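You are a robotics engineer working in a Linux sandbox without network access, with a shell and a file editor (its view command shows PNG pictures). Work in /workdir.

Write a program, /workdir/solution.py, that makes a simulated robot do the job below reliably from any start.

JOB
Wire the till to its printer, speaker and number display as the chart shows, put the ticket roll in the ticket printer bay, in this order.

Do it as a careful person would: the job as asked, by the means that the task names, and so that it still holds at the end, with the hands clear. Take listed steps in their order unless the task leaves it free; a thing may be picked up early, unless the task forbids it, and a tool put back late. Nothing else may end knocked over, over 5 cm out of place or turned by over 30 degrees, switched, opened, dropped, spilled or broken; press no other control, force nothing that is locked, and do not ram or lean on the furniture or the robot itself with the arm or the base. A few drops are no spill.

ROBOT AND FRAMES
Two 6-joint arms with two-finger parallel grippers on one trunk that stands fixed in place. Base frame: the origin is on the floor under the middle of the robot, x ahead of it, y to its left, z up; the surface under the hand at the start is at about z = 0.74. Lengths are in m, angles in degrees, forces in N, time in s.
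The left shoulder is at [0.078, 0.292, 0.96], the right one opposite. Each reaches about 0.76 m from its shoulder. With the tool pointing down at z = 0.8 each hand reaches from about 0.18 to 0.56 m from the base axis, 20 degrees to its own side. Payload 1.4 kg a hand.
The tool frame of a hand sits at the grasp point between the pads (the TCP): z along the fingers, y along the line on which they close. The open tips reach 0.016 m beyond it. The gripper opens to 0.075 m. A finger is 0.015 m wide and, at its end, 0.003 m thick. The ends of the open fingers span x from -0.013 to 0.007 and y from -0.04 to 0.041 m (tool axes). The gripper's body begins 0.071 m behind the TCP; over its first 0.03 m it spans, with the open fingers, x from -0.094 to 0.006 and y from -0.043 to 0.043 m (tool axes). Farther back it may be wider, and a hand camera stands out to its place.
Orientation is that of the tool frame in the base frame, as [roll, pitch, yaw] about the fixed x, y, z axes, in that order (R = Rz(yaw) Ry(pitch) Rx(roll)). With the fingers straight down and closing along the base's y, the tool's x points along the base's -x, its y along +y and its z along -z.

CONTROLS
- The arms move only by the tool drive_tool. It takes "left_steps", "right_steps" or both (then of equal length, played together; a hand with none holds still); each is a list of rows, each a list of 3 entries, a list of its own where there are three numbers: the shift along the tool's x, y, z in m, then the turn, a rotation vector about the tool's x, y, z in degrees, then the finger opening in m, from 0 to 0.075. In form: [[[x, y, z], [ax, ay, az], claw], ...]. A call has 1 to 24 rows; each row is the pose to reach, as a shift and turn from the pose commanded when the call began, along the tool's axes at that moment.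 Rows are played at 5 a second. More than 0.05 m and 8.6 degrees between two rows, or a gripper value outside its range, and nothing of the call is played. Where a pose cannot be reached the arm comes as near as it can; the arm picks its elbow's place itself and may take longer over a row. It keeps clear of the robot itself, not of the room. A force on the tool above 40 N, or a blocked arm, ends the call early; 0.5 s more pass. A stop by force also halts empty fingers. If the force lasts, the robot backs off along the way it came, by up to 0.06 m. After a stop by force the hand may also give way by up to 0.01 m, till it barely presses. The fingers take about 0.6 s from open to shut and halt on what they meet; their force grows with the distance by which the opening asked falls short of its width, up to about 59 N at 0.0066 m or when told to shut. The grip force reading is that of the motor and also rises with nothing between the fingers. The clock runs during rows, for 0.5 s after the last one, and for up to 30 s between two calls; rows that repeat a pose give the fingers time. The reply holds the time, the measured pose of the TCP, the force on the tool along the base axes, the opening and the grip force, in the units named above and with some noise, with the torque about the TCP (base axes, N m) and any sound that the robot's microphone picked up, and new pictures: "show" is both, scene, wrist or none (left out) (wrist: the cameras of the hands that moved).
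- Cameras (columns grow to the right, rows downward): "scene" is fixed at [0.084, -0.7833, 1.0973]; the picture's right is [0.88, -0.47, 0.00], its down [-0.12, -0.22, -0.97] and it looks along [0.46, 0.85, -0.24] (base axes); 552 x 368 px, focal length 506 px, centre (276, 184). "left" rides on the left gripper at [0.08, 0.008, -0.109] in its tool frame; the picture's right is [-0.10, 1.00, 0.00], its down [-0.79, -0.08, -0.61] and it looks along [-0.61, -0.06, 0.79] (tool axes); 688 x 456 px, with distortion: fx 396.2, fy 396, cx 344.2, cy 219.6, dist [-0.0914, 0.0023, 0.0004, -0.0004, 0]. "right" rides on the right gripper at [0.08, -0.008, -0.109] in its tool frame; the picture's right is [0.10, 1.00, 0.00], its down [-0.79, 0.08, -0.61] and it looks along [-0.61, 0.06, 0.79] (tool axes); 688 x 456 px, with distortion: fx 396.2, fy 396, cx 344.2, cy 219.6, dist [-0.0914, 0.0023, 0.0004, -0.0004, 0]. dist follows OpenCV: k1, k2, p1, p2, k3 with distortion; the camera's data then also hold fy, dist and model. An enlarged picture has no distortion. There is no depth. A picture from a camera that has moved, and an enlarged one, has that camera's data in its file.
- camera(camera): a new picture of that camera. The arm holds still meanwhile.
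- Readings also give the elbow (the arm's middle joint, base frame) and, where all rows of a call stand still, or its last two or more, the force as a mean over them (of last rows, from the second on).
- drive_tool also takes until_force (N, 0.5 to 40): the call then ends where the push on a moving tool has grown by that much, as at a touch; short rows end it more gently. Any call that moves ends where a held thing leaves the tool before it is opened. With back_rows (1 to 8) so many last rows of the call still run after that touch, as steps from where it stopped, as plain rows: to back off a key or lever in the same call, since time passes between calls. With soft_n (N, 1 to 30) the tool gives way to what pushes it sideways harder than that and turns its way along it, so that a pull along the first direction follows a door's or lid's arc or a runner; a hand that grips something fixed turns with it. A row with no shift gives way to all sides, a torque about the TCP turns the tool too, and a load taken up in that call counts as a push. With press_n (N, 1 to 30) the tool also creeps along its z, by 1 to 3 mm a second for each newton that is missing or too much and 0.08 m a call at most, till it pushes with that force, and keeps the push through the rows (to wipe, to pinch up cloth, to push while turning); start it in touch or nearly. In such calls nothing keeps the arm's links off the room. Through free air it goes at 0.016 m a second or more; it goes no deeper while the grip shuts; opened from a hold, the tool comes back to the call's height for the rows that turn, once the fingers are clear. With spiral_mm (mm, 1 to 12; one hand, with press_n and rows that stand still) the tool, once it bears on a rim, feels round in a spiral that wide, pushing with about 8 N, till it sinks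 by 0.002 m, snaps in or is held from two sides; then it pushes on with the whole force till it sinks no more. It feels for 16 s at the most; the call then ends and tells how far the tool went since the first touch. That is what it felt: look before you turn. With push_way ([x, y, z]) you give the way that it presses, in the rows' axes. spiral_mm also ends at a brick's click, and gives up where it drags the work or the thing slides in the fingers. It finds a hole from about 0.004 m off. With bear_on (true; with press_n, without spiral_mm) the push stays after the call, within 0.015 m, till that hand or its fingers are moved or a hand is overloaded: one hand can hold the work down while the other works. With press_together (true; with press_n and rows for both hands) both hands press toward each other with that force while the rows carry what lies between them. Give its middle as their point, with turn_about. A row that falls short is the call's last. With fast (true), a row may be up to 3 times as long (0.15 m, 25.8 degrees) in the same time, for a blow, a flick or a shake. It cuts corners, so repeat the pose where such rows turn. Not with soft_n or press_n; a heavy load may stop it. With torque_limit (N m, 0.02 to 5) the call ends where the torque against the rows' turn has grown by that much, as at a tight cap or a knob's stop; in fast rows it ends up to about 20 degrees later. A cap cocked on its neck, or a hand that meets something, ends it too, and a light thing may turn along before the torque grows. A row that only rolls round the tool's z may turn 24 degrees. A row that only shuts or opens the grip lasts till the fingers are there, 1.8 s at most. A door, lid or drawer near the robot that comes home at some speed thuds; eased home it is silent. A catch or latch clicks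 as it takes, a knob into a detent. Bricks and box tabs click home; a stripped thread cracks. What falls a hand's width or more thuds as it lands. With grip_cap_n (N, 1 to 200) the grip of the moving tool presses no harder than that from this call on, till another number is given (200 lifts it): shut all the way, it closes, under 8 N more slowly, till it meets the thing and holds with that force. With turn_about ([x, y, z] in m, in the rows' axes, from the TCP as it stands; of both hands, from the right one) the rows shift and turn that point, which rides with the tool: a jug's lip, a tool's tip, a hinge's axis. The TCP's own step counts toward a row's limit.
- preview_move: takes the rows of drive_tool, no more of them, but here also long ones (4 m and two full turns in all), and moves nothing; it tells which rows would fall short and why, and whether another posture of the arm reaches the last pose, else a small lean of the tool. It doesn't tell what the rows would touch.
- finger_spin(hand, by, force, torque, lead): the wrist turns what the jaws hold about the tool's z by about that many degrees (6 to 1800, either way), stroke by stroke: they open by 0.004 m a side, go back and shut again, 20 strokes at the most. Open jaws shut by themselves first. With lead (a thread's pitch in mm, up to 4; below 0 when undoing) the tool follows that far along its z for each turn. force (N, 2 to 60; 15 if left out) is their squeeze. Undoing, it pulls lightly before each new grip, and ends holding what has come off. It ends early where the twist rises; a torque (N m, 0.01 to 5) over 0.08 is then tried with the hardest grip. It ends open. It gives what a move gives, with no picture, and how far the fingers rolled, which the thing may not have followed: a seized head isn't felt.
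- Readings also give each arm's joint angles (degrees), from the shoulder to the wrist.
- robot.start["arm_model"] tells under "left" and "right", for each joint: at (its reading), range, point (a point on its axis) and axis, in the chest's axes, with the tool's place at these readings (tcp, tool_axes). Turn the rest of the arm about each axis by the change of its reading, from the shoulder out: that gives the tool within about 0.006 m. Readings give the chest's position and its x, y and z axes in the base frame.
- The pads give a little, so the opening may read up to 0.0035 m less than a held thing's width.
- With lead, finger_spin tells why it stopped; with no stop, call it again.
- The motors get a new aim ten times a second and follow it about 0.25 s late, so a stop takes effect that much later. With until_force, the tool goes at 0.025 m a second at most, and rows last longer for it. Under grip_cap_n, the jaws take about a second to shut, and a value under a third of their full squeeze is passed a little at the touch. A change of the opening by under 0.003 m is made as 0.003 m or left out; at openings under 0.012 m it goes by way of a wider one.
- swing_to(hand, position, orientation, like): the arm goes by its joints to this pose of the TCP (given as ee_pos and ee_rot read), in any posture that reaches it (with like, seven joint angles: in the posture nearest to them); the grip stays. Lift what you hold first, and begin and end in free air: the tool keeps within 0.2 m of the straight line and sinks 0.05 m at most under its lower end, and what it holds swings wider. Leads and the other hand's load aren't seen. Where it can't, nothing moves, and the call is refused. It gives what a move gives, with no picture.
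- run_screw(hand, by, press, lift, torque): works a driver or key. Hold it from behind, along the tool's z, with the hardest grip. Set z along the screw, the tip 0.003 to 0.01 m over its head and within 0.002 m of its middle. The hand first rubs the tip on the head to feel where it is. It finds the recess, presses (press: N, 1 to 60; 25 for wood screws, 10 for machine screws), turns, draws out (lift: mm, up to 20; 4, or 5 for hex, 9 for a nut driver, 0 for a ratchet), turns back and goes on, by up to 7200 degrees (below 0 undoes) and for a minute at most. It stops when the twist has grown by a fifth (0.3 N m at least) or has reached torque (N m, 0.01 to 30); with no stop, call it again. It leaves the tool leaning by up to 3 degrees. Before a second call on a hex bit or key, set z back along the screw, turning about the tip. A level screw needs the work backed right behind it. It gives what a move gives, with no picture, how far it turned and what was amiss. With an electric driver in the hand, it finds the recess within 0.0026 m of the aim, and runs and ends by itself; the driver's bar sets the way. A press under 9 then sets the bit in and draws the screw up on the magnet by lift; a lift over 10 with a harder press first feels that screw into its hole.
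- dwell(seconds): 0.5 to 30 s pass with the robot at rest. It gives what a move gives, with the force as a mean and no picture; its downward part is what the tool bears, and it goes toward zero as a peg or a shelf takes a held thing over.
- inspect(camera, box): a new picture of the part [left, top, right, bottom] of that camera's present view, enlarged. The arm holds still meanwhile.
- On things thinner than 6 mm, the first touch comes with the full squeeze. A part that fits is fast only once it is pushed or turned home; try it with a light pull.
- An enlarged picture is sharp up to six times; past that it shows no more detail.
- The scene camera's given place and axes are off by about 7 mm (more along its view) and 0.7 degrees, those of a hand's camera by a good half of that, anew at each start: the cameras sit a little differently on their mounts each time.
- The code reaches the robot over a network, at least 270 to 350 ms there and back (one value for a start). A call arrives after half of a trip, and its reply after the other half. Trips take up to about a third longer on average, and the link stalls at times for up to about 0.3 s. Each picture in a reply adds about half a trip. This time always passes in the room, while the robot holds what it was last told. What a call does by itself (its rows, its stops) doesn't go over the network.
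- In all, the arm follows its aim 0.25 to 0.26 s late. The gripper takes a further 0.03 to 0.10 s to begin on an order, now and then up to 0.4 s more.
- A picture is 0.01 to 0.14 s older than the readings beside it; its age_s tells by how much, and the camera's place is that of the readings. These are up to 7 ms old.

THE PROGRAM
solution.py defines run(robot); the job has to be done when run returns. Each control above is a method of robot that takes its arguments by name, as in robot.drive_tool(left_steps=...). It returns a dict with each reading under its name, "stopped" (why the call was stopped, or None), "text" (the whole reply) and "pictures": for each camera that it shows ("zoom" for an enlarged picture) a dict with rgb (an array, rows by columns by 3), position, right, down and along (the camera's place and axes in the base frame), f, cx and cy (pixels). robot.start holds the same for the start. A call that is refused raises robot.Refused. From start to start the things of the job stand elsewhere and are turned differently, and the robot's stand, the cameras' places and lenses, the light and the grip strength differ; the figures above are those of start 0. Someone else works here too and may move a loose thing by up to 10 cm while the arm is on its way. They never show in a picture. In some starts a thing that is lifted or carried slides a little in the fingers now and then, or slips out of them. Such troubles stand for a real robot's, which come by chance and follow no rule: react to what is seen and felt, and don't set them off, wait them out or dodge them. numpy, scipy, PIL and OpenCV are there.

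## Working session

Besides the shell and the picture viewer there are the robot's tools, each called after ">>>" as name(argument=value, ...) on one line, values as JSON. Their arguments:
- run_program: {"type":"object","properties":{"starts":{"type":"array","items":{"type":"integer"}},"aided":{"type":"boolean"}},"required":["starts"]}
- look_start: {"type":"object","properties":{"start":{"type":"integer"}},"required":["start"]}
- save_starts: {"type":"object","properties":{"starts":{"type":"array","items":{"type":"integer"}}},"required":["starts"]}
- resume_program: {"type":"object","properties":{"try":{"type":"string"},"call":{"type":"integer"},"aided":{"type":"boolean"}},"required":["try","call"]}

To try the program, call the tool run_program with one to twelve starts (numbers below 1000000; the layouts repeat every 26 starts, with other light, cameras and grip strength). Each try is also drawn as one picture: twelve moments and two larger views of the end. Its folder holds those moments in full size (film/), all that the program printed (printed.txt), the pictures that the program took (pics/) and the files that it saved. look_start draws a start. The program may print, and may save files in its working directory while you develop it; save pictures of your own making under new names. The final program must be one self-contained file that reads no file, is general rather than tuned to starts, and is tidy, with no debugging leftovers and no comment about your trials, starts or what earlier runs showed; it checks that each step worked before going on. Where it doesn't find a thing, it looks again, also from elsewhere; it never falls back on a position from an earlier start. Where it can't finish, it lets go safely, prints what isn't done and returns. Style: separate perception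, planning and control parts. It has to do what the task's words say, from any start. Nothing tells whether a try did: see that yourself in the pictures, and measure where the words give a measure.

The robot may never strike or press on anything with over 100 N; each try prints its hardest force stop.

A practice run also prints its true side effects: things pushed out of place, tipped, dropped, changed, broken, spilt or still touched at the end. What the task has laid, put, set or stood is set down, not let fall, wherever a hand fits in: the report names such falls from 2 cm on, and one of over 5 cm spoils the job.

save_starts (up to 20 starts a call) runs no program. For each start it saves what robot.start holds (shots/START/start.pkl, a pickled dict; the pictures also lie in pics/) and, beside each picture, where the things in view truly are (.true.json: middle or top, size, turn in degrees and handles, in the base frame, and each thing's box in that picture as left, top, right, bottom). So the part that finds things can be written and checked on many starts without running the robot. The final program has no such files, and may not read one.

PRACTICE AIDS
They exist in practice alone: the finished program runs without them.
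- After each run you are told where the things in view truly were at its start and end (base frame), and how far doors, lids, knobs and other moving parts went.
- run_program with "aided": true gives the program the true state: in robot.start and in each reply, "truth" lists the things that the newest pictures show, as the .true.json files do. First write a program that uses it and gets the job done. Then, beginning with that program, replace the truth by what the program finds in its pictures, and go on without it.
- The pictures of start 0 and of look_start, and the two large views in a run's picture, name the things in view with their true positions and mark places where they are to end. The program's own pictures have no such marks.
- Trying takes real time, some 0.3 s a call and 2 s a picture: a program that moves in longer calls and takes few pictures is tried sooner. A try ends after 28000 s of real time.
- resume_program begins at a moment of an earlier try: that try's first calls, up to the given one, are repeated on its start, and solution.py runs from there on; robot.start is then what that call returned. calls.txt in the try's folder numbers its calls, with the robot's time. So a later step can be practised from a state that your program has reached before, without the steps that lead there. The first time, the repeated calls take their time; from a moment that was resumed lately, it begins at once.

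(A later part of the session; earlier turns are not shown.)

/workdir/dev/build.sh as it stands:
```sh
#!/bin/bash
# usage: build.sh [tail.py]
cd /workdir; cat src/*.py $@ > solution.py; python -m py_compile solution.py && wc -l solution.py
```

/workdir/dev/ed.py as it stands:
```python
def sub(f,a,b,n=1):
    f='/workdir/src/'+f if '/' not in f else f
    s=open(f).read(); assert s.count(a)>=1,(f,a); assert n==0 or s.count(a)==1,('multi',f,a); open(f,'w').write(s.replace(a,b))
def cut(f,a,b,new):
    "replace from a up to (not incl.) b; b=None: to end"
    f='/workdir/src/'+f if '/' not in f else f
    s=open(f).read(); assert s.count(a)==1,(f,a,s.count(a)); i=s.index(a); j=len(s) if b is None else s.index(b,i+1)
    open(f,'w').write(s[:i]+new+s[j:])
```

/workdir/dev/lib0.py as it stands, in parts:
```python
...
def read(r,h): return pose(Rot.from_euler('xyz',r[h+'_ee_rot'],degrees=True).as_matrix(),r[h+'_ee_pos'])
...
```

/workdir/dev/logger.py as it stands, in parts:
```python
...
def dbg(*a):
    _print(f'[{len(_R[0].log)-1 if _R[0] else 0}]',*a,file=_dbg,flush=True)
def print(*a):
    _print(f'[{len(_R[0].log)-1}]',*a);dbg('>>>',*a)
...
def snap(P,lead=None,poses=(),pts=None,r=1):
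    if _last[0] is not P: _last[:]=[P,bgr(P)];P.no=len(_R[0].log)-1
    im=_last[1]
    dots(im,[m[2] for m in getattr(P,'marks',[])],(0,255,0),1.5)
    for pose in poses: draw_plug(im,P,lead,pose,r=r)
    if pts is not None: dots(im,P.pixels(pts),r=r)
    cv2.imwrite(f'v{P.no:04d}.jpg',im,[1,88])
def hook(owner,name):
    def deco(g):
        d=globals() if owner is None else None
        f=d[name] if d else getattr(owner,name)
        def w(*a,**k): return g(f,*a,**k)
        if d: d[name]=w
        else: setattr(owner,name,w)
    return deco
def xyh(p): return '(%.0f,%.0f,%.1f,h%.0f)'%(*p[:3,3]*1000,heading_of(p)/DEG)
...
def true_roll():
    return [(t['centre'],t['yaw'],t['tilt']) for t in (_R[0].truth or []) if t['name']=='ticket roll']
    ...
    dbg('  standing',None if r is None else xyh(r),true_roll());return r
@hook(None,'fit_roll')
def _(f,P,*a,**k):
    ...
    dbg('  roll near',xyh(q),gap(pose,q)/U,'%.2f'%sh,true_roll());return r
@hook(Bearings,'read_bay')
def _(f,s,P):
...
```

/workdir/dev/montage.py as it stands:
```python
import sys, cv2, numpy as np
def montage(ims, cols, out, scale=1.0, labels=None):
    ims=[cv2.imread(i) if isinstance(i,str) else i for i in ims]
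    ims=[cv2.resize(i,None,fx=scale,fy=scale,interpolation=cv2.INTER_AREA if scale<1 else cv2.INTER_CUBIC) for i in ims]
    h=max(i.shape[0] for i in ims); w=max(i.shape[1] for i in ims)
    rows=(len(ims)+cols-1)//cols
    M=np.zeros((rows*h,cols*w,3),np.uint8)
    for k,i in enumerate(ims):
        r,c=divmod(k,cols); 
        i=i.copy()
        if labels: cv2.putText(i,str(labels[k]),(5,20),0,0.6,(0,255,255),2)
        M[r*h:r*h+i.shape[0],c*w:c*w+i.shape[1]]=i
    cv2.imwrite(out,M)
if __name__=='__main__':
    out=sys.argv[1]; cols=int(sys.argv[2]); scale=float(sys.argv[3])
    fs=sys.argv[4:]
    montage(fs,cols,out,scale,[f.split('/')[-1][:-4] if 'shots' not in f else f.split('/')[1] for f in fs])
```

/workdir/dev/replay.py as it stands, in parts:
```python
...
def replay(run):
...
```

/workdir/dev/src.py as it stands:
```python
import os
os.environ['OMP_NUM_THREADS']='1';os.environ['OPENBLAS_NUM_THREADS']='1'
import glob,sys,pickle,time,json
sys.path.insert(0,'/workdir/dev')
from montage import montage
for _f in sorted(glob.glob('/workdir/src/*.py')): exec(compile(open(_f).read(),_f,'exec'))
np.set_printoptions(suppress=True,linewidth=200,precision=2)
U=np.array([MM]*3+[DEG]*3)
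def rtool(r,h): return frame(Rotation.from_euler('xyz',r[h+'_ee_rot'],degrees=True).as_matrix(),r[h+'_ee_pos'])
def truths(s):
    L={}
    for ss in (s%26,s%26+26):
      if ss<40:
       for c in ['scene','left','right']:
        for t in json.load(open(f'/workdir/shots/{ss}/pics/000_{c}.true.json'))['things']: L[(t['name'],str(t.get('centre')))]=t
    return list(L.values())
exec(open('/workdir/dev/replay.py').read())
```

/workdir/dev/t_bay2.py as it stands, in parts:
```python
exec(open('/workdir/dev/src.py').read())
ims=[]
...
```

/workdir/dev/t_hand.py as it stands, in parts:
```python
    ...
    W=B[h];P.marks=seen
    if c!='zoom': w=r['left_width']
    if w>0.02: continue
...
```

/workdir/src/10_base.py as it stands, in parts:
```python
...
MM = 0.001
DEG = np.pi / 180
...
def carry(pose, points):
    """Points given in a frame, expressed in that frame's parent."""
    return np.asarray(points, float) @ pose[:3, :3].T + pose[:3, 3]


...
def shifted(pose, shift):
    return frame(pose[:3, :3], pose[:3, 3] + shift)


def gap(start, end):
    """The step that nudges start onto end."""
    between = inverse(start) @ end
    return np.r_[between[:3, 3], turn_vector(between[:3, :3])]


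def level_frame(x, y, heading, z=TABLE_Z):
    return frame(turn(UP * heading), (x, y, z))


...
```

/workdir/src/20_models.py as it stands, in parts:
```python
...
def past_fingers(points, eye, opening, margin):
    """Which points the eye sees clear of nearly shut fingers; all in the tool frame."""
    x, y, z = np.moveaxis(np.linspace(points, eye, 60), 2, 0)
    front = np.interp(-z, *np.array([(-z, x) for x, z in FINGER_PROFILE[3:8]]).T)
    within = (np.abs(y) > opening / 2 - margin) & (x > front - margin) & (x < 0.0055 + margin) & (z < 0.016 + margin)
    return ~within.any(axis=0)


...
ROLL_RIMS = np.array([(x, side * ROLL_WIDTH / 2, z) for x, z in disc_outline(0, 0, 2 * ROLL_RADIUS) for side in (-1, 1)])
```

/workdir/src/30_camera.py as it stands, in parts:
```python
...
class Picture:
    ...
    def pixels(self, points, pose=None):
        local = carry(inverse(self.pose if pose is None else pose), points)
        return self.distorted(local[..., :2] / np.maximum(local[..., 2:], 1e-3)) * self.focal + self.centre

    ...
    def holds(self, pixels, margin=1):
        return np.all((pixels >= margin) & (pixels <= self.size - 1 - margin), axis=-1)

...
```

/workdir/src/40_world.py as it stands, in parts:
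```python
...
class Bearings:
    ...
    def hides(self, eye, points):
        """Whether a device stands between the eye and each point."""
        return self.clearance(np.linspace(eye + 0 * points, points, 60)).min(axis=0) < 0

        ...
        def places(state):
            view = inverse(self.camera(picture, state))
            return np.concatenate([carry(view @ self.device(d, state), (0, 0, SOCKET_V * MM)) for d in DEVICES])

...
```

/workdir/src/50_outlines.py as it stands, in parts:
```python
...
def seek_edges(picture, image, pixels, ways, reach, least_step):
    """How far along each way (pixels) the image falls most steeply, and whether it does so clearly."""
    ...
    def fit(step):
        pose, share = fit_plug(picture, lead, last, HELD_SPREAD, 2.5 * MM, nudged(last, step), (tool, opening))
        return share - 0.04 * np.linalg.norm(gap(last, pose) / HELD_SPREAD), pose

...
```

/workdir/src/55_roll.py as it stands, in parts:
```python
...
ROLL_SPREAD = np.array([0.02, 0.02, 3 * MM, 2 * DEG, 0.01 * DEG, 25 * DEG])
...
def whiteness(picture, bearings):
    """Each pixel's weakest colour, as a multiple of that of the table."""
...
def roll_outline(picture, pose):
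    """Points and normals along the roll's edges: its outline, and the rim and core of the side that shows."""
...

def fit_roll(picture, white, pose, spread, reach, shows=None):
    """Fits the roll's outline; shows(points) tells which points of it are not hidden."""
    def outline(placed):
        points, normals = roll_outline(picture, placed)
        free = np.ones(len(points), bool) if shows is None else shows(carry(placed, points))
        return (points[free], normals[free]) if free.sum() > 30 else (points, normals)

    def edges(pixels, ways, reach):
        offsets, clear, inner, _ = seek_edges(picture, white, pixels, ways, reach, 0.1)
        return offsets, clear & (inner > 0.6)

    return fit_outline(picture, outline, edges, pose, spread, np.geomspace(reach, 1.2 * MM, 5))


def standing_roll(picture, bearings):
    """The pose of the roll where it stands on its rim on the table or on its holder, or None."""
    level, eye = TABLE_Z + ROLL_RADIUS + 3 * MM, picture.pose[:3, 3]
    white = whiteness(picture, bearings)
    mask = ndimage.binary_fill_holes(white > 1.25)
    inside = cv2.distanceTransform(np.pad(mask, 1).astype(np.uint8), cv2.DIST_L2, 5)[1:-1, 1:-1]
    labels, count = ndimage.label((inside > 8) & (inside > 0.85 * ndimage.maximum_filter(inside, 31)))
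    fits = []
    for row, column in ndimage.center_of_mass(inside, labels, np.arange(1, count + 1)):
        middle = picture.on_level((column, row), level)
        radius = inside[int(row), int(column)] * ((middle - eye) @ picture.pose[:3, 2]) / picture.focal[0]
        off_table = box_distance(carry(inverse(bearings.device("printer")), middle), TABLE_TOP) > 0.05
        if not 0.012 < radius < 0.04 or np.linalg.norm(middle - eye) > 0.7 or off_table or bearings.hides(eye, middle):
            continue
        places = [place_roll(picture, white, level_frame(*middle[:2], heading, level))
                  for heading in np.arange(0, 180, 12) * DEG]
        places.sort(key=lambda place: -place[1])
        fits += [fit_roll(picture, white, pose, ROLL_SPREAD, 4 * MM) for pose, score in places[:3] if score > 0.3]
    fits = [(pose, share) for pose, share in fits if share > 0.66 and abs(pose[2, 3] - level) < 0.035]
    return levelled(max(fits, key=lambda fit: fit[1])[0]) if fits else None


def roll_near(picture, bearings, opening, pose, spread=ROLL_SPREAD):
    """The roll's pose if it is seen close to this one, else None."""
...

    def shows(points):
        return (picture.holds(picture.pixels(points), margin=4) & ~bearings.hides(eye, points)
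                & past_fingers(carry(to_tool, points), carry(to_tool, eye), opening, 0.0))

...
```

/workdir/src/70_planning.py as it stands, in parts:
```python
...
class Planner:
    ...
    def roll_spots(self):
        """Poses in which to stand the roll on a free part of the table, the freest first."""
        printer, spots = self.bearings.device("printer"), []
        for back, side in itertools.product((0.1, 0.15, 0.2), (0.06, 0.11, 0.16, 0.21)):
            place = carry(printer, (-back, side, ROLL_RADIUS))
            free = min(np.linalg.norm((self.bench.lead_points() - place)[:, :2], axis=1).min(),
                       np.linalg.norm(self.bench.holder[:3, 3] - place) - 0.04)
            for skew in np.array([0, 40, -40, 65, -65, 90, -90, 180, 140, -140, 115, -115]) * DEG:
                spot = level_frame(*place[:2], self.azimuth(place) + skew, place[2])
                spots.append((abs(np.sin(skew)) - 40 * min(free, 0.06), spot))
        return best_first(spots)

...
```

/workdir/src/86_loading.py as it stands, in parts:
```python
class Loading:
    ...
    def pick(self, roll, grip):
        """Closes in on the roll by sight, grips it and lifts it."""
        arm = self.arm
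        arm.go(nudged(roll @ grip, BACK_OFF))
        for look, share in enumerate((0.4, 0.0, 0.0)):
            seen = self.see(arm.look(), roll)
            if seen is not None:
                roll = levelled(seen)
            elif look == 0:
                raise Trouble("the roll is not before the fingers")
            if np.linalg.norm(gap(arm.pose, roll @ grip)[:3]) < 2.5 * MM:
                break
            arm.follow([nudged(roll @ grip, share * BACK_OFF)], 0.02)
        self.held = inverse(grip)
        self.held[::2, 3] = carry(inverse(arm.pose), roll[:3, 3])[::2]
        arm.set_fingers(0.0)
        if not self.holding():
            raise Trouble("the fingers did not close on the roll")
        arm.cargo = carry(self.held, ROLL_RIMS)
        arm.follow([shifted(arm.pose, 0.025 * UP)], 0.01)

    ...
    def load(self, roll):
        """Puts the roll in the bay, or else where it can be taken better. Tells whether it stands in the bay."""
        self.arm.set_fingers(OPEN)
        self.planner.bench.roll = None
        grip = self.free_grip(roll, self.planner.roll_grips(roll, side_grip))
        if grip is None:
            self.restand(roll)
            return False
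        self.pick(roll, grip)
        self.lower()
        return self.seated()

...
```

View /workdir/dev/m0.png

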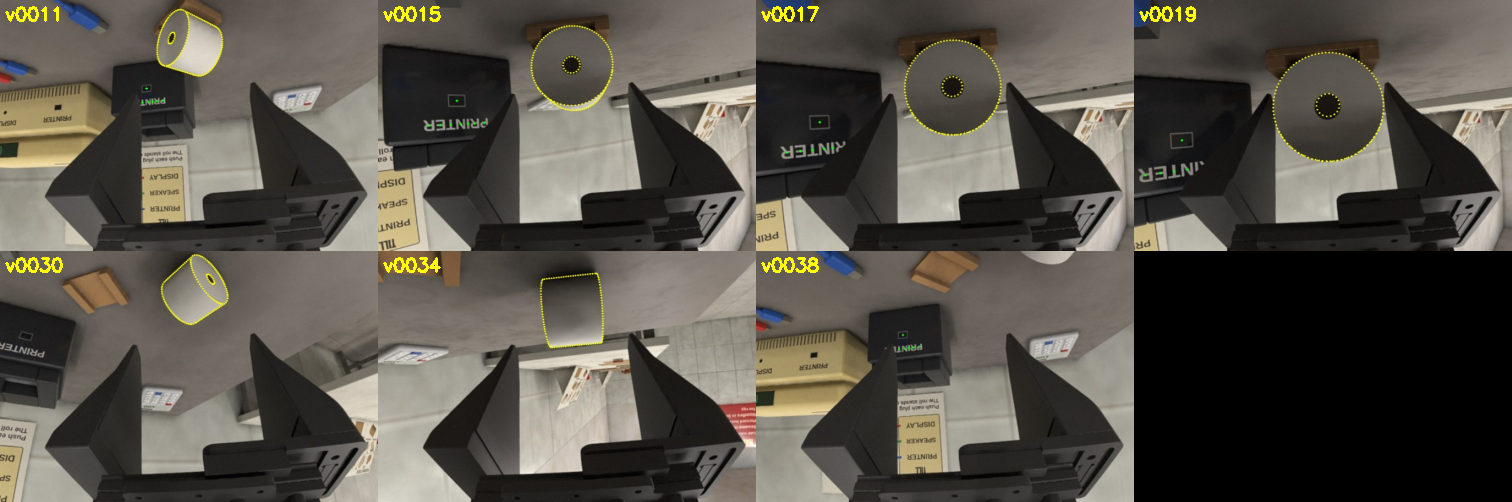

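```bash
cd /workdir && python - <<'E'
exec(open('/workdir/dev/ed.py').read())
r='55_roll.py'
cut(r,'def fit_roll(','def standing_roll','''def bright_edges(picture, white, pixels, ways, reach):
    offsets, clear, inner, _ = seek_edges(picture, white, pixels, ways, reach, 0.1)
    return offsets, clear & (inner > 0.6)


def any_edges(picture, white, pixels, ways, reach):
    """Edges with the brighter side on either hand, as in the hand's shadow the roll can be the darker."""
    (down, falls, high, low), (up, rises, top, bottom) = (
        seek_edges(picture, sign * np.log(white), pixels, ways, reach, 0.09) for sign in (1, -1))
    falls &= ~rises | (high - low > 0.5 * (top - bottom))
    return np.where(falls, down, up), falls | rises


''')
sub(r,'''        fits += [fit_roll(picture, white, pose, ROLL_SPREAD, 4 * MM) for pose, score in places[:3] if score > 0.3]
''','''        fits += [fit_outline(picture, partial(roll_outline, picture), partial(bright_edges, picture, white), pose,
                             ROLL_SPREAD, np.geomspace(4 * MM, 1.2 * MM, 5)) for pose, score in places[:3] if score > 0.3]
''')
cut(r,'    def shows(points):',None,'''    def outline(placed):
        points, normals = roll_outline(picture, placed)
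        spots = carry(placed, points)
        free = (picture.holds(picture.pixels(spots), margin=4) & ~bearings.hides(eye, spots)
                & past_fingers(carry(to_tool, spots), carry(to_tool, eye), opening, 0.0))
        return (points[free], normals[free]) if free.sum() > 30 else (points, normals)

    white = whiteness(picture, bearings)
    fits = [fit_outline(picture, outline, partial(edges, picture, white), pose, spread, np.geomspace(reach, 1.2 * MM, 5))
            for edges, reach in ((bright_edges, 8 * MM), (any_edges, 8 * MM), (any_edges, 4 * MM))]
    pose, share = max(fits, key=lambda fit: fit[1])
    return pose if share > 0.5 else None
''')
p='70_planning.py'
sub(p,'''                spots.append((abs(np.sin(skew)) - 40 * min(free, 0.06), spot))''','''                spots.append((abs(np.sin(skew)) + 15 * abs(reach - 0.4) - 100 * min(free, 0.055), spot))''')
sub(p,'''            for skew in np.array([0, 40''','''            reach = np.linalg.norm((place - self.kinematics.points[0])[:2])
            for skew in np.array([0, 40''')
l='86_loading.py'
sub(l,'''        self.planner.bench.roll = None
''','')
sub(l,'        arm.cargo = carry(self.held, ROLL_RIMS)','        self.planner.bench.roll, arm.cargo = None, carry(self.held, ROLL_RIMS)')
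L='/workdir/dev/logger.py'
cut(L,"@hook(None,'fit_roll')","@hook(Bearings,'read_bay')",'''@hook(None,'fit_outline')
def _(f,P,*a,**k):
    r=f(P,*a,**k);P.fits=getattr(P,'fits',[])+[r];return r
@hook(None,'roll_near')
def _(f,P,B,w,pose,*a,**k):
    r=f(P,B,w,pose,*a,**k);q,sh=max(P.fits[-3:],key=lambda t:t[1]);snap(P,pts=carry(q,roll_outline(P,q)[0]))
    dbg('  roll near',xyh(q),gap(pose,q)/U,np.array([t[1]*100 for t in P.fits[-3:]]),true_roll());return r
''')
E
cat > dev/t_roll4.py <<'E'
exec(open('/workdir/dev/src.py').read())
import re
_fo=fit_outline;sh=[]
def fit_outline(*a,**k):
  r=_fo(*a,**k);sh.append(r[1]);return r
for run in ['015_start22','015_start11']:
  D={int(m[1]):m for m in re.finditer(r'\[(\d+)\]   roll near \(([-\d.]+),([-\d.]+),([-\d.]+),h([-\d.]+)\)',open(f'/workdir/runs/{run}/debug.txt').read())}
  for i,r,c,h,P,B,seen in replay(run):
    if i in D and i<50:
      x,y,z,hd=[float(v) for v in D[i].groups()[1:]]
      p=level_frame(x*MM,y*MM,hd*DEG,z*MM)
      for d in [(0,0),(.004,-.003),(.03,.03),(-.07,.05)]:
        sh.clear();q=roll_near(P,B[h],r['left_width'],shifted(p,(*d,0)))
        print(run,i,d,np.round(sh,2),None if q is None else gap(p,q)/U)
E
python dev/t_roll4.py | cut -c1-130
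```

```text
015_start22 15 (0, 0) [0.55 0.73 0.74] [ 0.12 -1.76 -2.74  5.95  0.   -0.32]
015_start22 15 (0.004, -0.003) [0.55 0.73 0.74] [ 0.12 -1.76 -2.74  5.95  0.   -0.32]
015_start22 15 (0.03, 0.03) [0.06 0.08 0.08] None
015_start22 15 (-0.07, 0.05) [0.17 0.24 0.2 ] None
015_start22 17 (0, 0) [0.42 0.87 0.82] [-0.12  0.87  0.33 -1.9  -0.    0.02]
015_start22 17 (0.004, -0.003) [0.42 0.87 0.82] [-0.11  0.87  0.33 -1.9  -0.    0.06]
015_start22 17 (0.03, 0.03) [0.   0.07 0.08] None
015_start22 17 (-0.07, 0.05) [0.15 0.3  0.18] None
015_start22 19 (0, 0) [0.47 0.83 0.83] [ 0.06 -0.28 -0.91 -2.07  0.    0.25]
015_start22 19 (0.004, -0.003) [0.49 0.83 0.84] [ 0.14 -0.35 -1.04 -1.58  0.    0.59]
015_start22 19 (0.03, 0.03) [0.   0.11 0.11] None
015_start22 19 (-0.07, 0.05) [0.09 0.2  0.16] None
015_start22 34 (0, 0) [0.33 0.88 0.88] [ 0.03 -0.11  0.08 -0.06  0.    0.33]
015_start22 34 (0.004, -0.003) [0.33 0.87 0.87] [ 0.04 -0.1   0.07 -0.06  0.    0.36]
015_start22 34 (0.03, 0.03) [0.29 0.45 0.25] None
015_start22 34 (-0.07, 0.05) [0.39 0.15 0.31] None
015_start22 48 (0, 0) [0.31 0.87 0.88] [ 0.74  0.26 -0.09 -0.14  0.   -0.79]
015_start22 48 (0.004, -0.003) [0.31 0.88 0.88] [ 0.75  0.27 -0.09 -0.13  0.   -0.77]
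015_start22 48 (0.03, 0.03) [0.29 0.54 0.23] [44.14  5.21 -6.74  2.39  0.    6.13]
015_start22 48 (-0.07, 0.05) [0.33 0.3  0.25] None
015_start11 16 (0, 0) [0.82 0.95 0.95] [-0.19 -0.4   0.51 -0.45 -0.   -0.01]
015_start11 16 (0.004, -0.003) [0.82 0.95 0.95] [-0.19 -0.4   0.51 -0.45 -0.   -0.01]
015_start11 16 (0.03, 0.03) [0.1 0.  0. ] None
015_start11 16 (-0.07, 0.05) [0. 0. 0.] None
015_start11 18 (0, 0) [0.67 0.9  0.9 ] [-0.4   0.09  0.13 -0.69 -0.    0.1 ]
015_start11 18 (0.004, -0.003) [0.67 0.9  0.9 ] [-0.4   0.09  0.13 -0.69 -0.    0.1 ]
015_start11 18 (0.03, 0.03) [0. 0. 0.] None
015_start11 18 (-0.07, 0.05) [0. 0. 0.] None
015_start11 20 (0, 0) [0.56 0.86 0.88] [ 0.4   0.2  -0.04 -0.62 -0.    0.01]
015_start11 20 (0.004, -0.003) [0.55 0.88 0.88] [ 0.4   0.2  -0.04 -0.61 -0.    0.01]
015_start11 20 (0.03, 0.03) [0. 0. 0.] None
015_start11 20 (-0.07, 0.05) [0.   0.16 0.  ] None
015_start11 26 (0, 0) [1. 1. 1.] [ 0.35  0.06 -0.03  0.24 -0.   -0.57]
015_start11 26 (0.004, -0.003) [1. 1. 1.] [ 0.35  0.06 -0.03  0.24 -0.   -0.57]
015_start11 26 (0.03, 0.03) [0.   0.21 0.13] None
015_start11 26 (-0.07, 0.05) [0.   0.1  0.05] None
015_start11 28 (0, 0) [0.74 0.79 0.79] [ 0.15  0.67 -0.14  0.69  0.   -1.  ]
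015_start11 28 (0.004, -0.003) [0.74 0.79 0.5 ] [ 0.16  0.66 -0.12  0.68  0.   -0.99]
015_start11 28 (0.03, 0.03) [0.  0.1 0. ] None
015_start11 28 (-0.07, 0.05) [0.   0.28 0.  ] None
015_start11 30 (0, 0) [0.74 0.79 0.78] [ 0.45  0.96 -0.06  0.51  0.    0.29]
015_start11 30 (0.004, -0.003) [0.74 0.79 0.78] [0.5  0.94 0.   0.46 0.   0.32]
015_start11 30 (0.03, 0.03) [0.   0.26 0.  ] None
015_start11 30 (-0.07, 0.05) [0.   0.16 0.  ] None
015_start11 35 (0, 0) [1. 1. 1.] [ 0.26  0.04 -0.12 -0.12 -0.    0.25]
015_start11 35 (0.004, -0.003) [1. 1. 1.] [ 0.26  0.04 -0.12 -0.12 -0.    0.25]
015_start11 35 (0.03, 0.03) [0.   0.38 0.  ] None
015_start11 35 (-0.07, 0.05) [0. 0. 0.] None
```

```bash
cd /workdir && python - <<'E'
exec(open('/workdir/dev/ed.py').read())
cut('55_roll.py','''    white = whiteness(picture, bearings)
    fits = [fit_outline(picture, outline''',None,'''    edges = partial(any_edges, picture, whiteness(picture, bearings))
    fits = [fit_outline(picture, outline, edges, pose, spread, np.geomspace(reach, 1.2 * MM, 5))
            for reach in (8 * MM, 4 * MM)]
    pose, share = max(fits, key=lambda fit: fit[1])
    return pose if share > 0.62 else None
''')
sub('/workdir/dev/logger.py','P.fits[-3:]','P.fits[-2:]',0)
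E
dev/build.sh dev/logger.py
```

```text
2058 solution.py
```

>>> run_program(starts=[1,5,10,16,22,24], aided=true)

```text
start 1: the program ran to its end; ended at 399 s after 265 calls; force stops 8, the hardest at 46 N; side effects: none; picture: runs/016_start1/film.png
truly, at the start (base frame, m): blue lead middle [0.395, 0.258, 0.743]; blue plug middle [0.465, 0.151, 0.746], turned -105.0 degrees; blue plug middle [0.509, 0.316, 0.746], turned -105.0 degrees; green lead middle [0.353, -0.106, 0.743]; green plug middle [0.425, -0.034, 0.746], turned -85.0 degrees; green plug middle [0.437, -0.163, 0.746], turned -85.0 degrees; red lead middle [0.213, -0.141, 0.72]; red plug middle [0.344, 0.022, 0.746], turned -94.0 degrees; red plug middle [0.322, -0.321, 0.747], turned -93.0 degrees; ticket roll middle [0.495, 0.435, 0.773], turned 15.0 degrees; ticket printer bay top [0.584, 0.21, 0.82], turned -90.0 degrees; roll holder middle [0.495, 0.435, 0.745], turned 15.0 degrees
truly, at the end (base frame, m): blue lead middle [0.419, 0.122, 0.768]; blue plug middle [0.498, 0.032, 0.785], turned -85.0 degrees; blue plug middle [0.523, 0.21, 0.785], turned -90.0 degrees; green lead middle [0.443, -0.208, 0.76]; green plug middle [0.515, -0.157, 0.785], turned -85.0 degrees; green plug middle [0.496, -0.184, 0.746], turned -19.0 degrees; red lead middle [0.213, -0.141, 0.72]; red plug middle [0.344, 0.022, 0.746], turned -94.0 degrees; red plug middle [0.322, -0.321, 0.747], turned -93.0 degrees; ticket roll middle [0.495, 0.435, 0.773], turned 15.0 degrees; ticket printer bay top [0.584, 0.21, 0.82], turned -90.0 degrees; roll holder middle [0.495, 0.435, 0.745], turned 15.0 degrees
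[43] Plugged the blue lead into the printer.
[90] Plugged the blue lead into the till.
[132] Plugged the green lead into the till.
[149] Trying again, as the right arm did not get there: stopped in row 10 (right hand): the force on the tool passed its limit at 45 N (the readings are from after the stop); the commanded pose is now the measured one.
[165] Trying again, as the right arm did not get there: stopped in row 10 (right hand): the force on the tool passed its limit at 45 N (the readings are from after the stop); the commanded pose is now the measured one.
[181] Trying again, as the right arm did not get there: stopped in row 10 (right hand): the force on the tool passed its limit at 44 N (the readings are from after the stop); the commanded pose is now the measured one.
[197] Trying again, as the right arm did not get there: stopped in row 10 (right hand): the force on the tool passed its limit at 45 N (the readings are from after the stop); the commanded pose is now the measured one.
[213] Trying again, as the right arm did not get there: stopped in row 10 (right hand): the force on the tool passed its limit at 43 N (the readings are from after the stop); the commanded pose is now the measured one.
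[229] Trying again, as the right arm did not get there: stopped in row 10 (right hand): the force on the tool passed its limit at 46 N (the readings are from after the stop); the commanded pose is now the measured one.
[245] Trying again, as the right arm did not get there: stopped in row 10 (right hand): the force on the tool passed its limit at 44 N (the readings are from after the stop); the commanded pose is now the measured one.
[261] Trying again, as the right arm did not get there: stopped in row 10 (right hand): the force on the tool passed its limit at 46 N (the readings are from after the stop); the commanded pose is now the measured one.
[265] Not done: wiring the till to the speaker, wiring the till to the display, putting the roll in the bay.
[265] real time 409 cpu 36

start 5: the program ran to its end; ended at 254 s after 178 calls; force stops 0; side effects: none; picture: runs/016_start5/film.png
truly, at the start (base frame, m): blue lead middle [0.363, 0.193, 0.743]; blue plug middle [0.484, 0.153, 0.746], turned -66.0 degrees; blue plug middle [0.416, 0.309, 0.746], turned -66.0 degrees; green lead middle [0.363, 0.006, 0.743]; green plug middle [0.458, 0.041, 0.746], turned -110.0 degrees; green plug middle [0.415, -0.081, 0.746], turned -110.0 degrees; red lead middle [0.229, -0.079, 0.731]; red plug middle [0.341, 0.103, 0.746], turned -86.0 degrees; red plug middle [0.366, -0.241, 0.746], turned -86.0 degrees; ticket roll middle [0.437, 0.485, 0.773], turned 52.0 degrees; ticket printer bay top [0.584, 0.36, 0.82], turned -90.0 degrees; roll holder middle [0.437, 0.485, 0.745], turned 52.0 degrees
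truly, at the end (base frame, m): blue lead middle [0.433, 0.27, 0.768]; blue plug middle [0.526, 0.188, 0.785], turned -85.0 degrees; blue plug middle [0.523, 0.36, 0.785], turned -90.0 degrees; green lead middle [0.457, -0.065, 0.776]; green plug middle [0.544, -0.001, 0.785], turned -85.0 degrees; green plug middle [0.524, -0.13, 0.785], turned -90.0 degrees; red lead middle [0.229, -0.079, 0.731]; red plug middle [0.341, 0.103, 0.746], turned -86.0 degrees; red plug middle [0.366, -0.241, 0.746], turned -86.0 degrees; ticket roll middle [0.437, 0.485, 0.773], turned 52.0 degrees; ticket printer bay top [0.584, 0.36, 0.82], turned -90.0 degrees; roll holder middle [0.437, 0.485, 0.745], turned 52.0 degrees; cream till middle [0.706, 0.115, 0.808], turned -85.0 degrees
[49] Plugged the blue lead into the till.
[90] Plugged the blue lead into the printer.
[134] Plugged the green lead into the till.
[178] Plugged the green lead into the speaker.
[178] Trying again, as no free way for the right hand.
[178] Trying again, as no free way for the right hand.
[178] Trying again, as no free way for the right hand.
[178] Trying again, as no free way for the right hand.
[178] Trying again, as no free way for the right hand.
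[178] Trying again, as no free way for the right hand.
[178] Trying again, as no free way for the right hand.
[178] Trying again, as no free way for the right hand.
[178] Going on, though no free way for the right hand.
[178] Not done: wiring the till to the display, putting the roll in the bay.
[178] real time 307 cpu 31

start 10: the program ran to its end; ended at 321 s after 212 calls; force stops 0; side effects: none; picture: runs/016_start10/film.png
truly, at the start (base frame, m): blue lead middle [0.311, 0.118, 0.743]; blue plug middle [0.377, 0.008, 0.746], turned -107.0 degrees; blue plug middle [0.427, 0.171, 0.746], turned -107.0 degrees; green lead middle [0.221, -0.184, 0.744]; green plug middle [0.244, -0.082, 0.746], turned -50.0 degrees; green plug middle [0.318, -0.189, 0.746], turned -50.0 degrees; red lead middle [0.244, -0.246, 0.742]; red plug middle [0.393, -0.092, 0.746], turned -98.0 degrees; red plug middle [0.347, -0.434, 0.746], turned -98.0 degrees; ticket roll middle [0.31, 0.407, 0.773], turned 13.0 degrees; roll holder middle [0.31, 0.406, 0.745], turned 13.0 degrees; cream till middle [0.64, -0.076, 0.808], turned -84.0 degrees
truly, at the end (base frame, m): blue lead middle [0.311, 0.118, 0.743]; blue plug middle [0.377, 0.008, 0.746], turned -107.0 degrees; blue plug middle [0.427, 0.171, 0.746], turned -107.0 degrees; green lead middle [0.221, -0.184, 0.744]; green plug middle [0.244, -0.082, 0.746], turned -50.0 degrees; green plug middle [0.318, -0.189, 0.746], turned -50.0 degrees; red lead middle [0.244, -0.246, 0.742]; red plug middle [0.393, -0.092, 0.746], turned -98.0 degrees; red plug middle [0.347, -0.434, 0.746], turned -98.0 degrees; ticket roll middle [0.31, 0.407, 0.773], turned 13.0 degrees; ticket printer bay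 top [0.534, 0.16, 0.82], turned -90.0 degrees; roll holder middle [0.31, 0.406, 0.745], turned 13.0 degrees
[38] Trying again, as the blue plug is not between the fingers.
[71] Trying again, as the blue plug is not between the fingers.
[92] Trying again, as the blue plug is not between the fingers.
[115] Trying again, as the blue plug is not between the fingers.
[140] Trying again, as the blue plug is not between the fingers.
[165] Trying again, as the blue plug is not between the fingers.
[187] Trying again, as the blue plug is not between the fingers.
[208] Trying again, as the blue plug is not between the fingers.
[212] Not done: wiring the till to the printer, wiring the till to the speaker, wiring the till to the display, putting the roll in the bay.
[212] real time 305 cpu 35

start 16: the program ran to its end; ended at 520 s after 373 calls; force stops 8, the hardest at 40 N; side effects: none; picture: runs/016_start16/film.png
truly, at the start (base frame, m): blue lead middle [0.301, -0.029, 0.743]; blue plug middle [0.425, -0.056, 0.746], turned -60.0 degrees; blue plug middle [0.342, 0.092, 0.746], turned -61.0 degrees; green lead middle [0.266, -0.305, 0.743]; green plug middle [0.286, -0.206, 0.746], turned -51.0 degrees; green plug middle [0.368, -0.307, 0.746], turned -51.0 degrees; red lead middle [0.247, -0.235, 0.743]; red plug middle [0.417, -0.104, 0.747], turned -108.0 degrees; red plug middle [0.322, -0.437, 0.746], turned -106.0 degrees; ticket roll middle [0.437, 0.333, 0.773], turned 90.0 degrees; ticket printer bay top [0.534, 0.16, 0.82], turned -90.0 degrees; roll holder middle [0.437, 0.333, 0.745], turned 90.0 degrees; cream till middle [0.655, -0.111, 0.808], turned -93.0 degrees
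truly, at the end (base frame, m): blue lead middle [0.387, 0.073, 0.767]; blue plug middle [0.488, -0.012, 0.785], turned -93.0 degrees; blue plug middle [0.473, 0.16, 0.785], turned -90.0 degrees; green lead middle [0.372, -0.241, 0.759]; green plug middle [0.478, -0.201, 0.785], turned -93.0 degrees; green plug middle [0.411, -0.329, 0.746], turned -113.0 degrees; red lead middle [0.245, -0.235, 0.742]; red plug middle [0.416, -0.104, 0.746], turned -105.0 degrees; red plug middle [0.322, -0.437, 0.746], turned -106.0 degrees; ticket roll middle [0.437, 0.333, 0.773], turned 90.0 degrees; ticket printer bay top [0.534, 0.16, 0.82], turned -90.0 degrees; roll holder middle [0.437, 0.333, 0.745], turned 90.0 degrees
[46] Plugged the blue lead into the till.
[86] Plugged the blue lead into the printer.
[150] Plugged the green lead into the till.
[176] Trying again, as the right arm did not get there: stopped in row 1 (right hand): the force on the tool passed its limit at 40 N (the readings are from after the stop); the commanded pose is now the measured one.
[201] Trying again, as the right arm did not get there: stopped in row 1 (right hand): the force on the tool passed its limit at 40 N (the readings are from after the stop); the commanded pose is now the measured one.
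[226] Trying again, as the right arm did not get there: stopped in row 1 (right hand): the force on the tool passed its limit at 40 N (the readings are from after the stop); the commanded pose is now the measured one.
[266] Trying again, as the right arm did not get there: stopped in row 3 (right hand): the force on the tool passed its limit at 40 N (the readings are from after the stop); the commanded pose is now the measured one.
[296] Trying again, as the right arm did not get there: stopped in row 1 (right hand): the force on the tool passed its limit at 40 N (the readings are from after the stop); the commanded pose is now the measured one.
[321] Trying again, as the right arm did not get there: stopped in row 1 (right hand): the force on the tool passed its limit at 40 N (the readings are from after the stop); the commanded pose is now the measured one.
[344] Trying again, as the right arm did not get there: stopped in row 2 (right hand): the force on the tool passed its limit at 40 N (the readings are from after the stop); the commanded pose is now the measured one.
[369] Trying again, as the right arm did not get there: stopped in row 1 (right hand): the force on the tool passed its limit at 40 N (the readings are from after the stop); the commanded pose is now the measured one.
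[373] Not done: wiring the till to the speaker, wiring the till to the display, putting the roll in the bay.
[373] real time 562 cpu 40

start 22: the program ran to its end; ended at 573 s after 560 calls; force stops 1, the hardest at 40 N; side effects: none; picture: runs/016_start22/film.png
truly, at the start (base frame, m): blue lead middle [0.449, -0.008, 0.743]; blue plug middle [0.507, -0.122, 0.746], turned -111.0 degrees; blue plug middle [0.569, 0.036, 0.746], turned -112.0 degrees; green lead middle [0.329, -0.13, 0.743]; green plug middle [0.424, -0.097, 0.746], turned -110.0 degrees; green plug middle [0.379, -0.218, 0.746], turned -110.0 degrees; red lead middle [0.303, -0.283, 0.743]; red plug middle [0.482, -0.167, 0.746], turned -117.0 degrees; ticket roll middle [0.666, 0.086, 0.773], turned 0.0 degrees; ticket printer bay top [0.703, -0.052, 0.82], turned -135.0 degrees; cream till middle [0.612, -0.343, 0.808], turned -138.0 degrees
truly, at the end (base frame, m): blue lead middle [0.544, -0.019, 0.767]; blue plug middle [0.565, -0.154, 0.785], turned -138.0 degrees; blue plug middle [0.66, -0.009, 0.785], turned -135.0 degrees; green lead middle [0.321, -0.222, 0.758]; green plug middle [0.423, -0.281, 0.785], turned -138.0 degrees; green plug middle [0.274, -0.301, 0.746], turned -163.0 degrees; red lead middle [0.283, -0.296, 0.744]; red plug middle [0.46, -0.175, 0.746], turned -102.0 degrees; red plug middle [0.379, -0.472, 0.746], turned -98.0 degrees; ticket roll middle [0.666, 0.086, 0.773], turned 0.0 degrees; ticket printer bay top [0.703, -0.052, 0.82], turned -135.0 degrees; cream till middle [0.612, -0.343, 0.808], turned -138.0 degrees
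[41] Plugged the blue lead into the till.
[79] Plugged the blue lead into the printer.
[117] Plugged the green lead into the till.
[157] Trying again, as no free way for the right hand.
[212] Trying again, as no free way for the right hand.
[262] Trying again, as no free way for the right hand.
[320] Trying again, as no free way for the right hand.
[379] Trying again, as no free way for the right hand.
[441] Trying again, as no free way for the right hand.
[500] Trying again, as no free way for the right hand.
[556] Trying again, as the right arm did not get there: stopped in row 1 (right hand): the force on the tool passed its limit at 40 N (the readings are from after the stop); the commanded pose is now the measured one.
[560] Not done: wiring the till to the speaker, wiring the till to the display, putting the roll in the bay.
[560] real time 649 cpu 49

start 24: the program ran to its end; ended at 601 s after 434 calls; force stops 0; side effects: none; picture: runs/016_start24/film.png
truly, at the start (base frame, m): blue lead middle [0.339, 0.394, 0.743]; blue plug middle [0.443, 0.32, 0.746], turned -84.0 degrees; blue plug middle [0.425, 0.489, 0.746], turned -84.0 degrees; green lead middle [0.368, 0.073, 0.743]; green plug middle [0.436, 0.148, 0.746], turned -82.0 degrees; green plug middle [0.455, 0.02, 0.746], turned -82.0 degrees; red lead middle [0.283, 0.035, 0.742]; red plug middle [0.335, 0.243, 0.746], turned -68.0 degrees; red plug middle [0.467, -0.076, 0.746], turned -67.0 degrees; ticket roll middle [0.478, 0.389, 0.773], turned 151.0 degrees; ticket printer bay top [0.584, 0.46, 0.82], turned -90.0 degrees; roll holder middle [0.478, 0.39, 0.745], turned 151.0 degrees
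truly, at the end (base frame, m): blue lead middle [0.43, 0.375, 0.767]; blue plug middle [0.523, 0.29, 0.785], turned -90.0 degrees; blue plug middle [0.523, 0.46, 0.785], turned -90.0 degrees; green lead middle [0.446, 0.035, 0.777]; green plug middle [0.523, 0.1, 0.785], turned -90.0 degrees; green plug middle [0.524, -0.03, 0.785], turned -90.0 degrees; red lead middle [0.396, 0.01, 0.757]; red plug middle [0.522, 0.18, 0.785], turned -90.0 degrees; red plug middle [0.522, -0.165, 0.785], turned -90.0 degrees; ticket roll middle [0.586, 0.458, 0.849], turned 90.0 degrees; ticket printer bay top [0.584, 0.46, 0.82], turned -90.0 degrees; roll holder middle [0.477, 0.391, 0.745], turned 151.0 degrees
[45] Plugged the blue lead into the printer.
[88] Plugged the blue lead into the till.
[126] Plugged the green lead into the till.
[168] Plugged the green lead into the speaker.
[218] Plugged the red lead into the till.
[251] Trying again, as the red plug is held too short to go home.
[285] Trying again, as the red plug is held too short to go home.
[318] Trying again, as the red plug is held too short to go home.
[342] Trying again, as the red plug is not between the fingers.
[363] Trying again, as the red plug is not between the fingers.
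[407] Plugged the red lead into the display.
[432] The roll stands in the bay.
[434] The job is done.
[434] real time 653 cpu 47
```

```bash
cd /workdir && cat > dev/dbg.sh <<'E'
#!/bin/bash
# dbg.sh run from to
awk -v a=$2 -v b=$3 -F'[][]' '$2>=a && $2<=b' /workdir/runs/$1/debug.txt | grep -v "  pic " | cut -c1-${4:-170}
E
chmod +x dev/dbg.sh; cat > dev/mv.sh <<'E'
#!/bin/bash
# mv.sh run cols scale n1 n2 ...
r=$1;c=$2;s=$3;shift 3; python /workdir/dev/montage.py /workdir/dev/m0.png $c $s $(printf "/workdir/runs/$r/v%04d.jpg " $@)
E
chmod +x dev/mv.sh
dev/dbg.sh 016_start1 120 166; echo; dev/dbg.sh 016_start16 150 177; echo; dev/dbg.sh 016_start5 170 178 | head -12
```

```text
[121]   held [ 0.2 -0.2  0.5 -0.3 -0.1 -0. ] 1.00
[121]  SIGHT [-3.8  2.5  1.4 -0.3 -0.3  0.3] true [0.494, -0.157, 0.787] -85.0 90
[123]   held [ 0.2 -0.2  0.6  0.1  0.1 -0.3] 1.00
[123]  SIGHT [-4.5 -0.4 -0.3  0.1  0.1 -0.2] true [0.495, -0.159, 0.785] -85.0 89
[124]  PUSH 0 0N [0. 0.] 1 -> [-0.2 -1.   0.3  0.2 -0.1 -0.4] f [-4.6 -1.9  2.5]
[125]  PUSH 4 4N [0. 0.] 1 -> [ 6.1 -1.   1.6 -0.1 -0.7 -0.3] f [-5.6  0.2 -0.8]
[126]  PUSH 10 9N [0. 0.] 1 -> [14.1 -0.8  2.6 -0.2 -1.2 -0.5] f [-10.4  -1.5  -3. ]
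[127]  PUSH 15 12N [0. 0.] 1 -> [16.9 -1.4  2.9 -0.2 -0.4 -0.2] f [-16.4  -3.7   1.1]
[128]    ! ['heard: snap'] None
[128]  PUSH 15 15N [0. 0.] 1 -> [20.5 -1.2  4.1 -0.  -1.2 -0.4] f [-9.3 -1.6 -3.5]
[129]  PUSH 15 -3N [0. 0.] 1 -> [15.3  1.5  0.1  0.  -0.   0.1] f [ 4.1  1.1 -2.3]
[130]  PUSH 15 0N [0. 0.] 1 -> [16.2  0.4  0.5 -0.  -0.2 -0.2] f [1.2 0.2 0.3]
[132] >>> Plugged the green lead into the till.
[136]   lying green ['(507,-171,746.2,h70)']
[136] STUDY right the green lead into the speaker
[142]  device (547,-276,740.0,h0) off [ 0.  -0.4 -0.  -2.  -1.   0.1] mount [-6.  -2.   2.8 -0.   0.  -0.1]
[145]   lying green ['(511,-169,745.6,h70)']
[146] PICK right the green lead into the speaker (511,-169,745.6,h70) tilt 48
[148]    ! [] stopped in row 10 (right hand): the force on the tool passed its limit at 45 N (the readings are from after the stop); the commanded pose is now the measure
[149] >>> Trying again, as the right arm did not get there: stopped in row 10 (right hand): the force on the tool passed its limit at 45 N (the readings are from after th
[155]   lying green ['(507,-172,746.7,h69)']
[155] STUDY right the green lead into the speaker
[158]  device (547,-276,740.0,h0) off [ 0.  -0.4  0.  -2.  -1.   0.1] mount [-5.9 -1.9  2.8 -0.   0.  -0.1]
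[161]   lying green ['(511,-169,745.5,h70)']
[162] PICK right the green lead into the speaker (511,-169,745.5,h70) tilt 48
[164]    ! [] stopped in row 10 (right hand): the force on the tool passed its limit at 45 N (the readings are from after the stop); the commanded pose is now the measure
[165] >>> Trying again, as the right arm did not get there: stopped in row 10 (right hand): the force on the tool passed its limit at 45 N (the readings are from after th

[150] >>> Plugged the green lead into the till.
[154]   lying green ['(388,-333,745.6,h-28)']
[154] STUDY right the green lead into the speaker
[160]  device (483,-335,740.0,h0) off [-0.  -0.3  0.2  0.8  0.8 -4.4] mount [ 3.3  0.6 -2.9 -0.  -0.  -0.2]
[163]   lying green ['(390,-331,745.5,h-28)']
[164] PICK right the green lead into the speaker (390,-331,745.5,h-28) tilt 48
[168]   near (392,-333,745.1,h-28) 0.96 true [0.382, -0.321, 0.746] -118.0 90
[170]   near (391,-334,745.8,h-28) 0.73 true [0.382, -0.321, 0.746] -118.0 90
[172]   near (393,-335,742.2,h-28) 0.70 true [0.382, -0.321, 0.746] -118.0 90
[174]   near (394,-336,741.5,h-28) 0.78 true [0.382, -0.321, 0.746] -118.0 90
[175]    ! [] stopped in row 1 (right hand): the force on the tool passed its limit at 40 N (the readings are from after the stop); the commanded pose is now the measured
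[176]  picked w 0.0297 [ 2.5  0.  -2.3  0.3  0.2 -0.2]
[176] >>> Trying again, as the right arm did not get there: stopped in row 1 (right hand): the force on the tool passed its limit at 40 N (the readings are from after the

[170]  PUSH 4 4N [0. 0.] 1 -> [ 4.7 -1.   2.8  0.  -0.7 -0.4] f [-5.2 -0.8  1.8]
[171]  PUSH 10 9N [0. 0.] 1 -> [13.3 -1.1  1.1  0.1 -0.6 -0.4] f [-2.4  1.  -4. ]
[172]  PUSH 15 12N [0. 0.] 1 -> [16.3 -1.2  1.2 -0.3 -0.2 -0.5] f [-14.9  -2.4   1.6]
[173]  PUSH 15 15N [0. 0.] 1 -> [18.6 -1.8  2.  -0.1 -0.4 -0.6] f [-11.3   0.7  -4.8]
[174]    ! ['heard: snap'] None
[174]  PUSH 15 18N [0. 0.] 1 -> [21.6 -1.3  3.3  0.2 -1.3 -0.8] f [-13.5  -0.1  -7.8]
[175]  PUSH 15 -3N [0. 0.] 1 -> [16.3  1.5 -1.   0.2 -0.1  0.2] f [ 8.4  2.4 -3.5]
[176]  PUSH 15 0N [0. 0.] 1 -> [17.1  1.1 -0.4  0.4 -0.3 -0. ] f [ 3.8 -1.  -4. ]
[178] >>> Plugged the green lead into the speaker.
[178] >>> Trying again, as no free way for the right hand.
[178] >>> Trying again, as no free way for the right hand.
[178] >>> Trying again, as no free way for the right hand.
```

```bash
cd /workdir && ls runs/016_start1/film | head -20; dev/mv.sh 016_start16 3 0.6 163 168 170 172 174; cp dev/m0.png dev/m1.png; dev/mv.sh 016_start1 2 0.6 136 145; python - <<'E'
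import cv2,numpy as np
a=cv2.imread('/workdir/dev/m1.png');b=cv2.imread('/workdir/dev/m0.png')
a[-b.shape[0]:,-b.shape[1]//2:]=b[:,-b.shape[1]//2:]
cv2.imwrite('/workdir/dev/m0.png',a)
E
python - <<'E'
exec(open('/workdir/dev/src.py').read())
L=load('016_start16')
for i in range(166,178):
  r=L[i]
  if 'right_ee_pos' in r and r['call'][0]!='preview_move': print(i,r['call'][0],r['right_ee_pos'],r['right_ee_rot'],r['right_force'],r['right_width'],r['right_joint angles'])
L=load('016_start1')
for i in range(145,150):
  r=L[i]
  if 'right_ee_pos' in r and r['call'][0]!='preview_move': print(i,r['call'][0],r['right_ee_pos'],r['right_ee_rot'],r['right_force'],r['right_width'],r['right_joint angles'],len(r['call'][1].get('right_steps',[])))
E
```

```text
00_0s.png
01_23s.png
02_47s.png
03_65s.png
04_89s.png
05_114s.png
06_143s.png
07_180s.png
08_224s.png
09_264s.png
10_326s.png
11_399s.png
166 drive_tool [0.3692, -0.3124, 0.7965] [174.2, 47.8, 145.8] [0.2, -0.5, 2.2] 0.0748 [6.6, 9.3, 0.0, 158.3, -30.7, 113.9, 28.7]
167 drive_tool [0.3692, -0.3125, 0.7966] [174.2, 47.8, 145.7] [0.0, 0.4, -0.2] 0.0342 [6.6, 9.2, 0.0, 158.3, -30.7, 113.9, 28.7]
168 drive_tool [0.3692, -0.3125, 0.7965] [174.2, 47.8, 145.7] [0.3, -0.6, -0.2] 0.0342 [6.6, 9.2, 0.0, 158.3, -30.7, 113.9, 28.7]
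169 drive_tool [0.371, -0.314, 0.7679] [173.6, 47.9, 144.8] [-1.6, -0.2, 1.5] 0.0342 [6.2, 19.6, 0.0, 158.9, -41.9, 113.8, 28.9]
170 drive_tool [0.371, -0.314, 0.7679] [173.6, 47.9, 144.8] [-1.2, -0.1, 2.1] 0.0342 [6.2, 19.6, 0.0, 158.9, -41.9, 113.8, 28.9]
171 drive_tool [0.3699, -0.3159, 0.7571] [173.6, 47.9, 145.2] [-1.7, 1.1, 3.6] 0.0342 [5.7, 23.6, 0.0, 159.3, -46.4, 113.3, 28.3]
172 drive_tool [0.3699, -0.3159, 0.7572] [173.6, 47.9, 145.1] [-0.9, 0.9, 2.0] 0.0342 [5.7, 23.6, 0.0, 159.3, -46.4, 113.3, 28.4]
173 drive_tool [0.371, -0.3163, 0.755] [174.1, 48.2, 145.6] [-17.0, 3.4, 26.2] 0.0339 [5.8, 24.6, 0.0, 159.1, -47.4, 113.6, 28.0]
174 drive_tool [0.371, -0.3162, 0.755] [174.1, 48.2, 145.6] [-17.4, 4.2, 26.2] 0.0336 [5.8, 24.6, 0.0, 159.1, -47.4, 113.5, 28.0]
175 drive_tool [0.3728, -0.3148, 0.7564] [173.3, 48.6, 145.3] [0.4, 1.0, 0.0] 0.0297 [5.9, 24.6, 0.0, 159.2, -48.1, 113.3, 28.0]
176 dwell [0.3727, -0.3149, 0.7564] [173.3, 48.6, 145.3] [0.2, 1.2, 0.0] 0.0297 [5.9, 24.6, 0.0, 159.2, -48.1, 113.3, 28.0]
177 drive_tool [0.3725, -0.3151, 0.7562] [173.7, 48.5, 145.6] [-1.5, 0.2, 3.7] 0.0258 [6.0, 24.6, 0.0, 159.1, -47.9, 113.5, 27.9]
145 drive_tool [0.4731, -0.1903, 0.8207] [-178.4, 23.0, -174.2] [-1.9, 0.3, -1.5] 0.0745 [16.1, 31.4, 0.0, 102.3, 23.9, 95.6, 9.5] 1
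148 drive_tool [0.4753, -0.2007, 0.7991] [170.7, 40.7, -126.7] [1.8, -0.6, -0.9] 0.0745 [3.5, 34.3, 0.0, 107.9, 16.4, 53.5, -46.1] 11
149 dwell [0.4764, -0.2016, 0.7989] [171.1, 41.0, -126.7] [0.3, -1.4, -0.3] 0.0745 [3.4, 34.3, 0.0, 108.1, 15.8, 53.4, -46.0] 0
```

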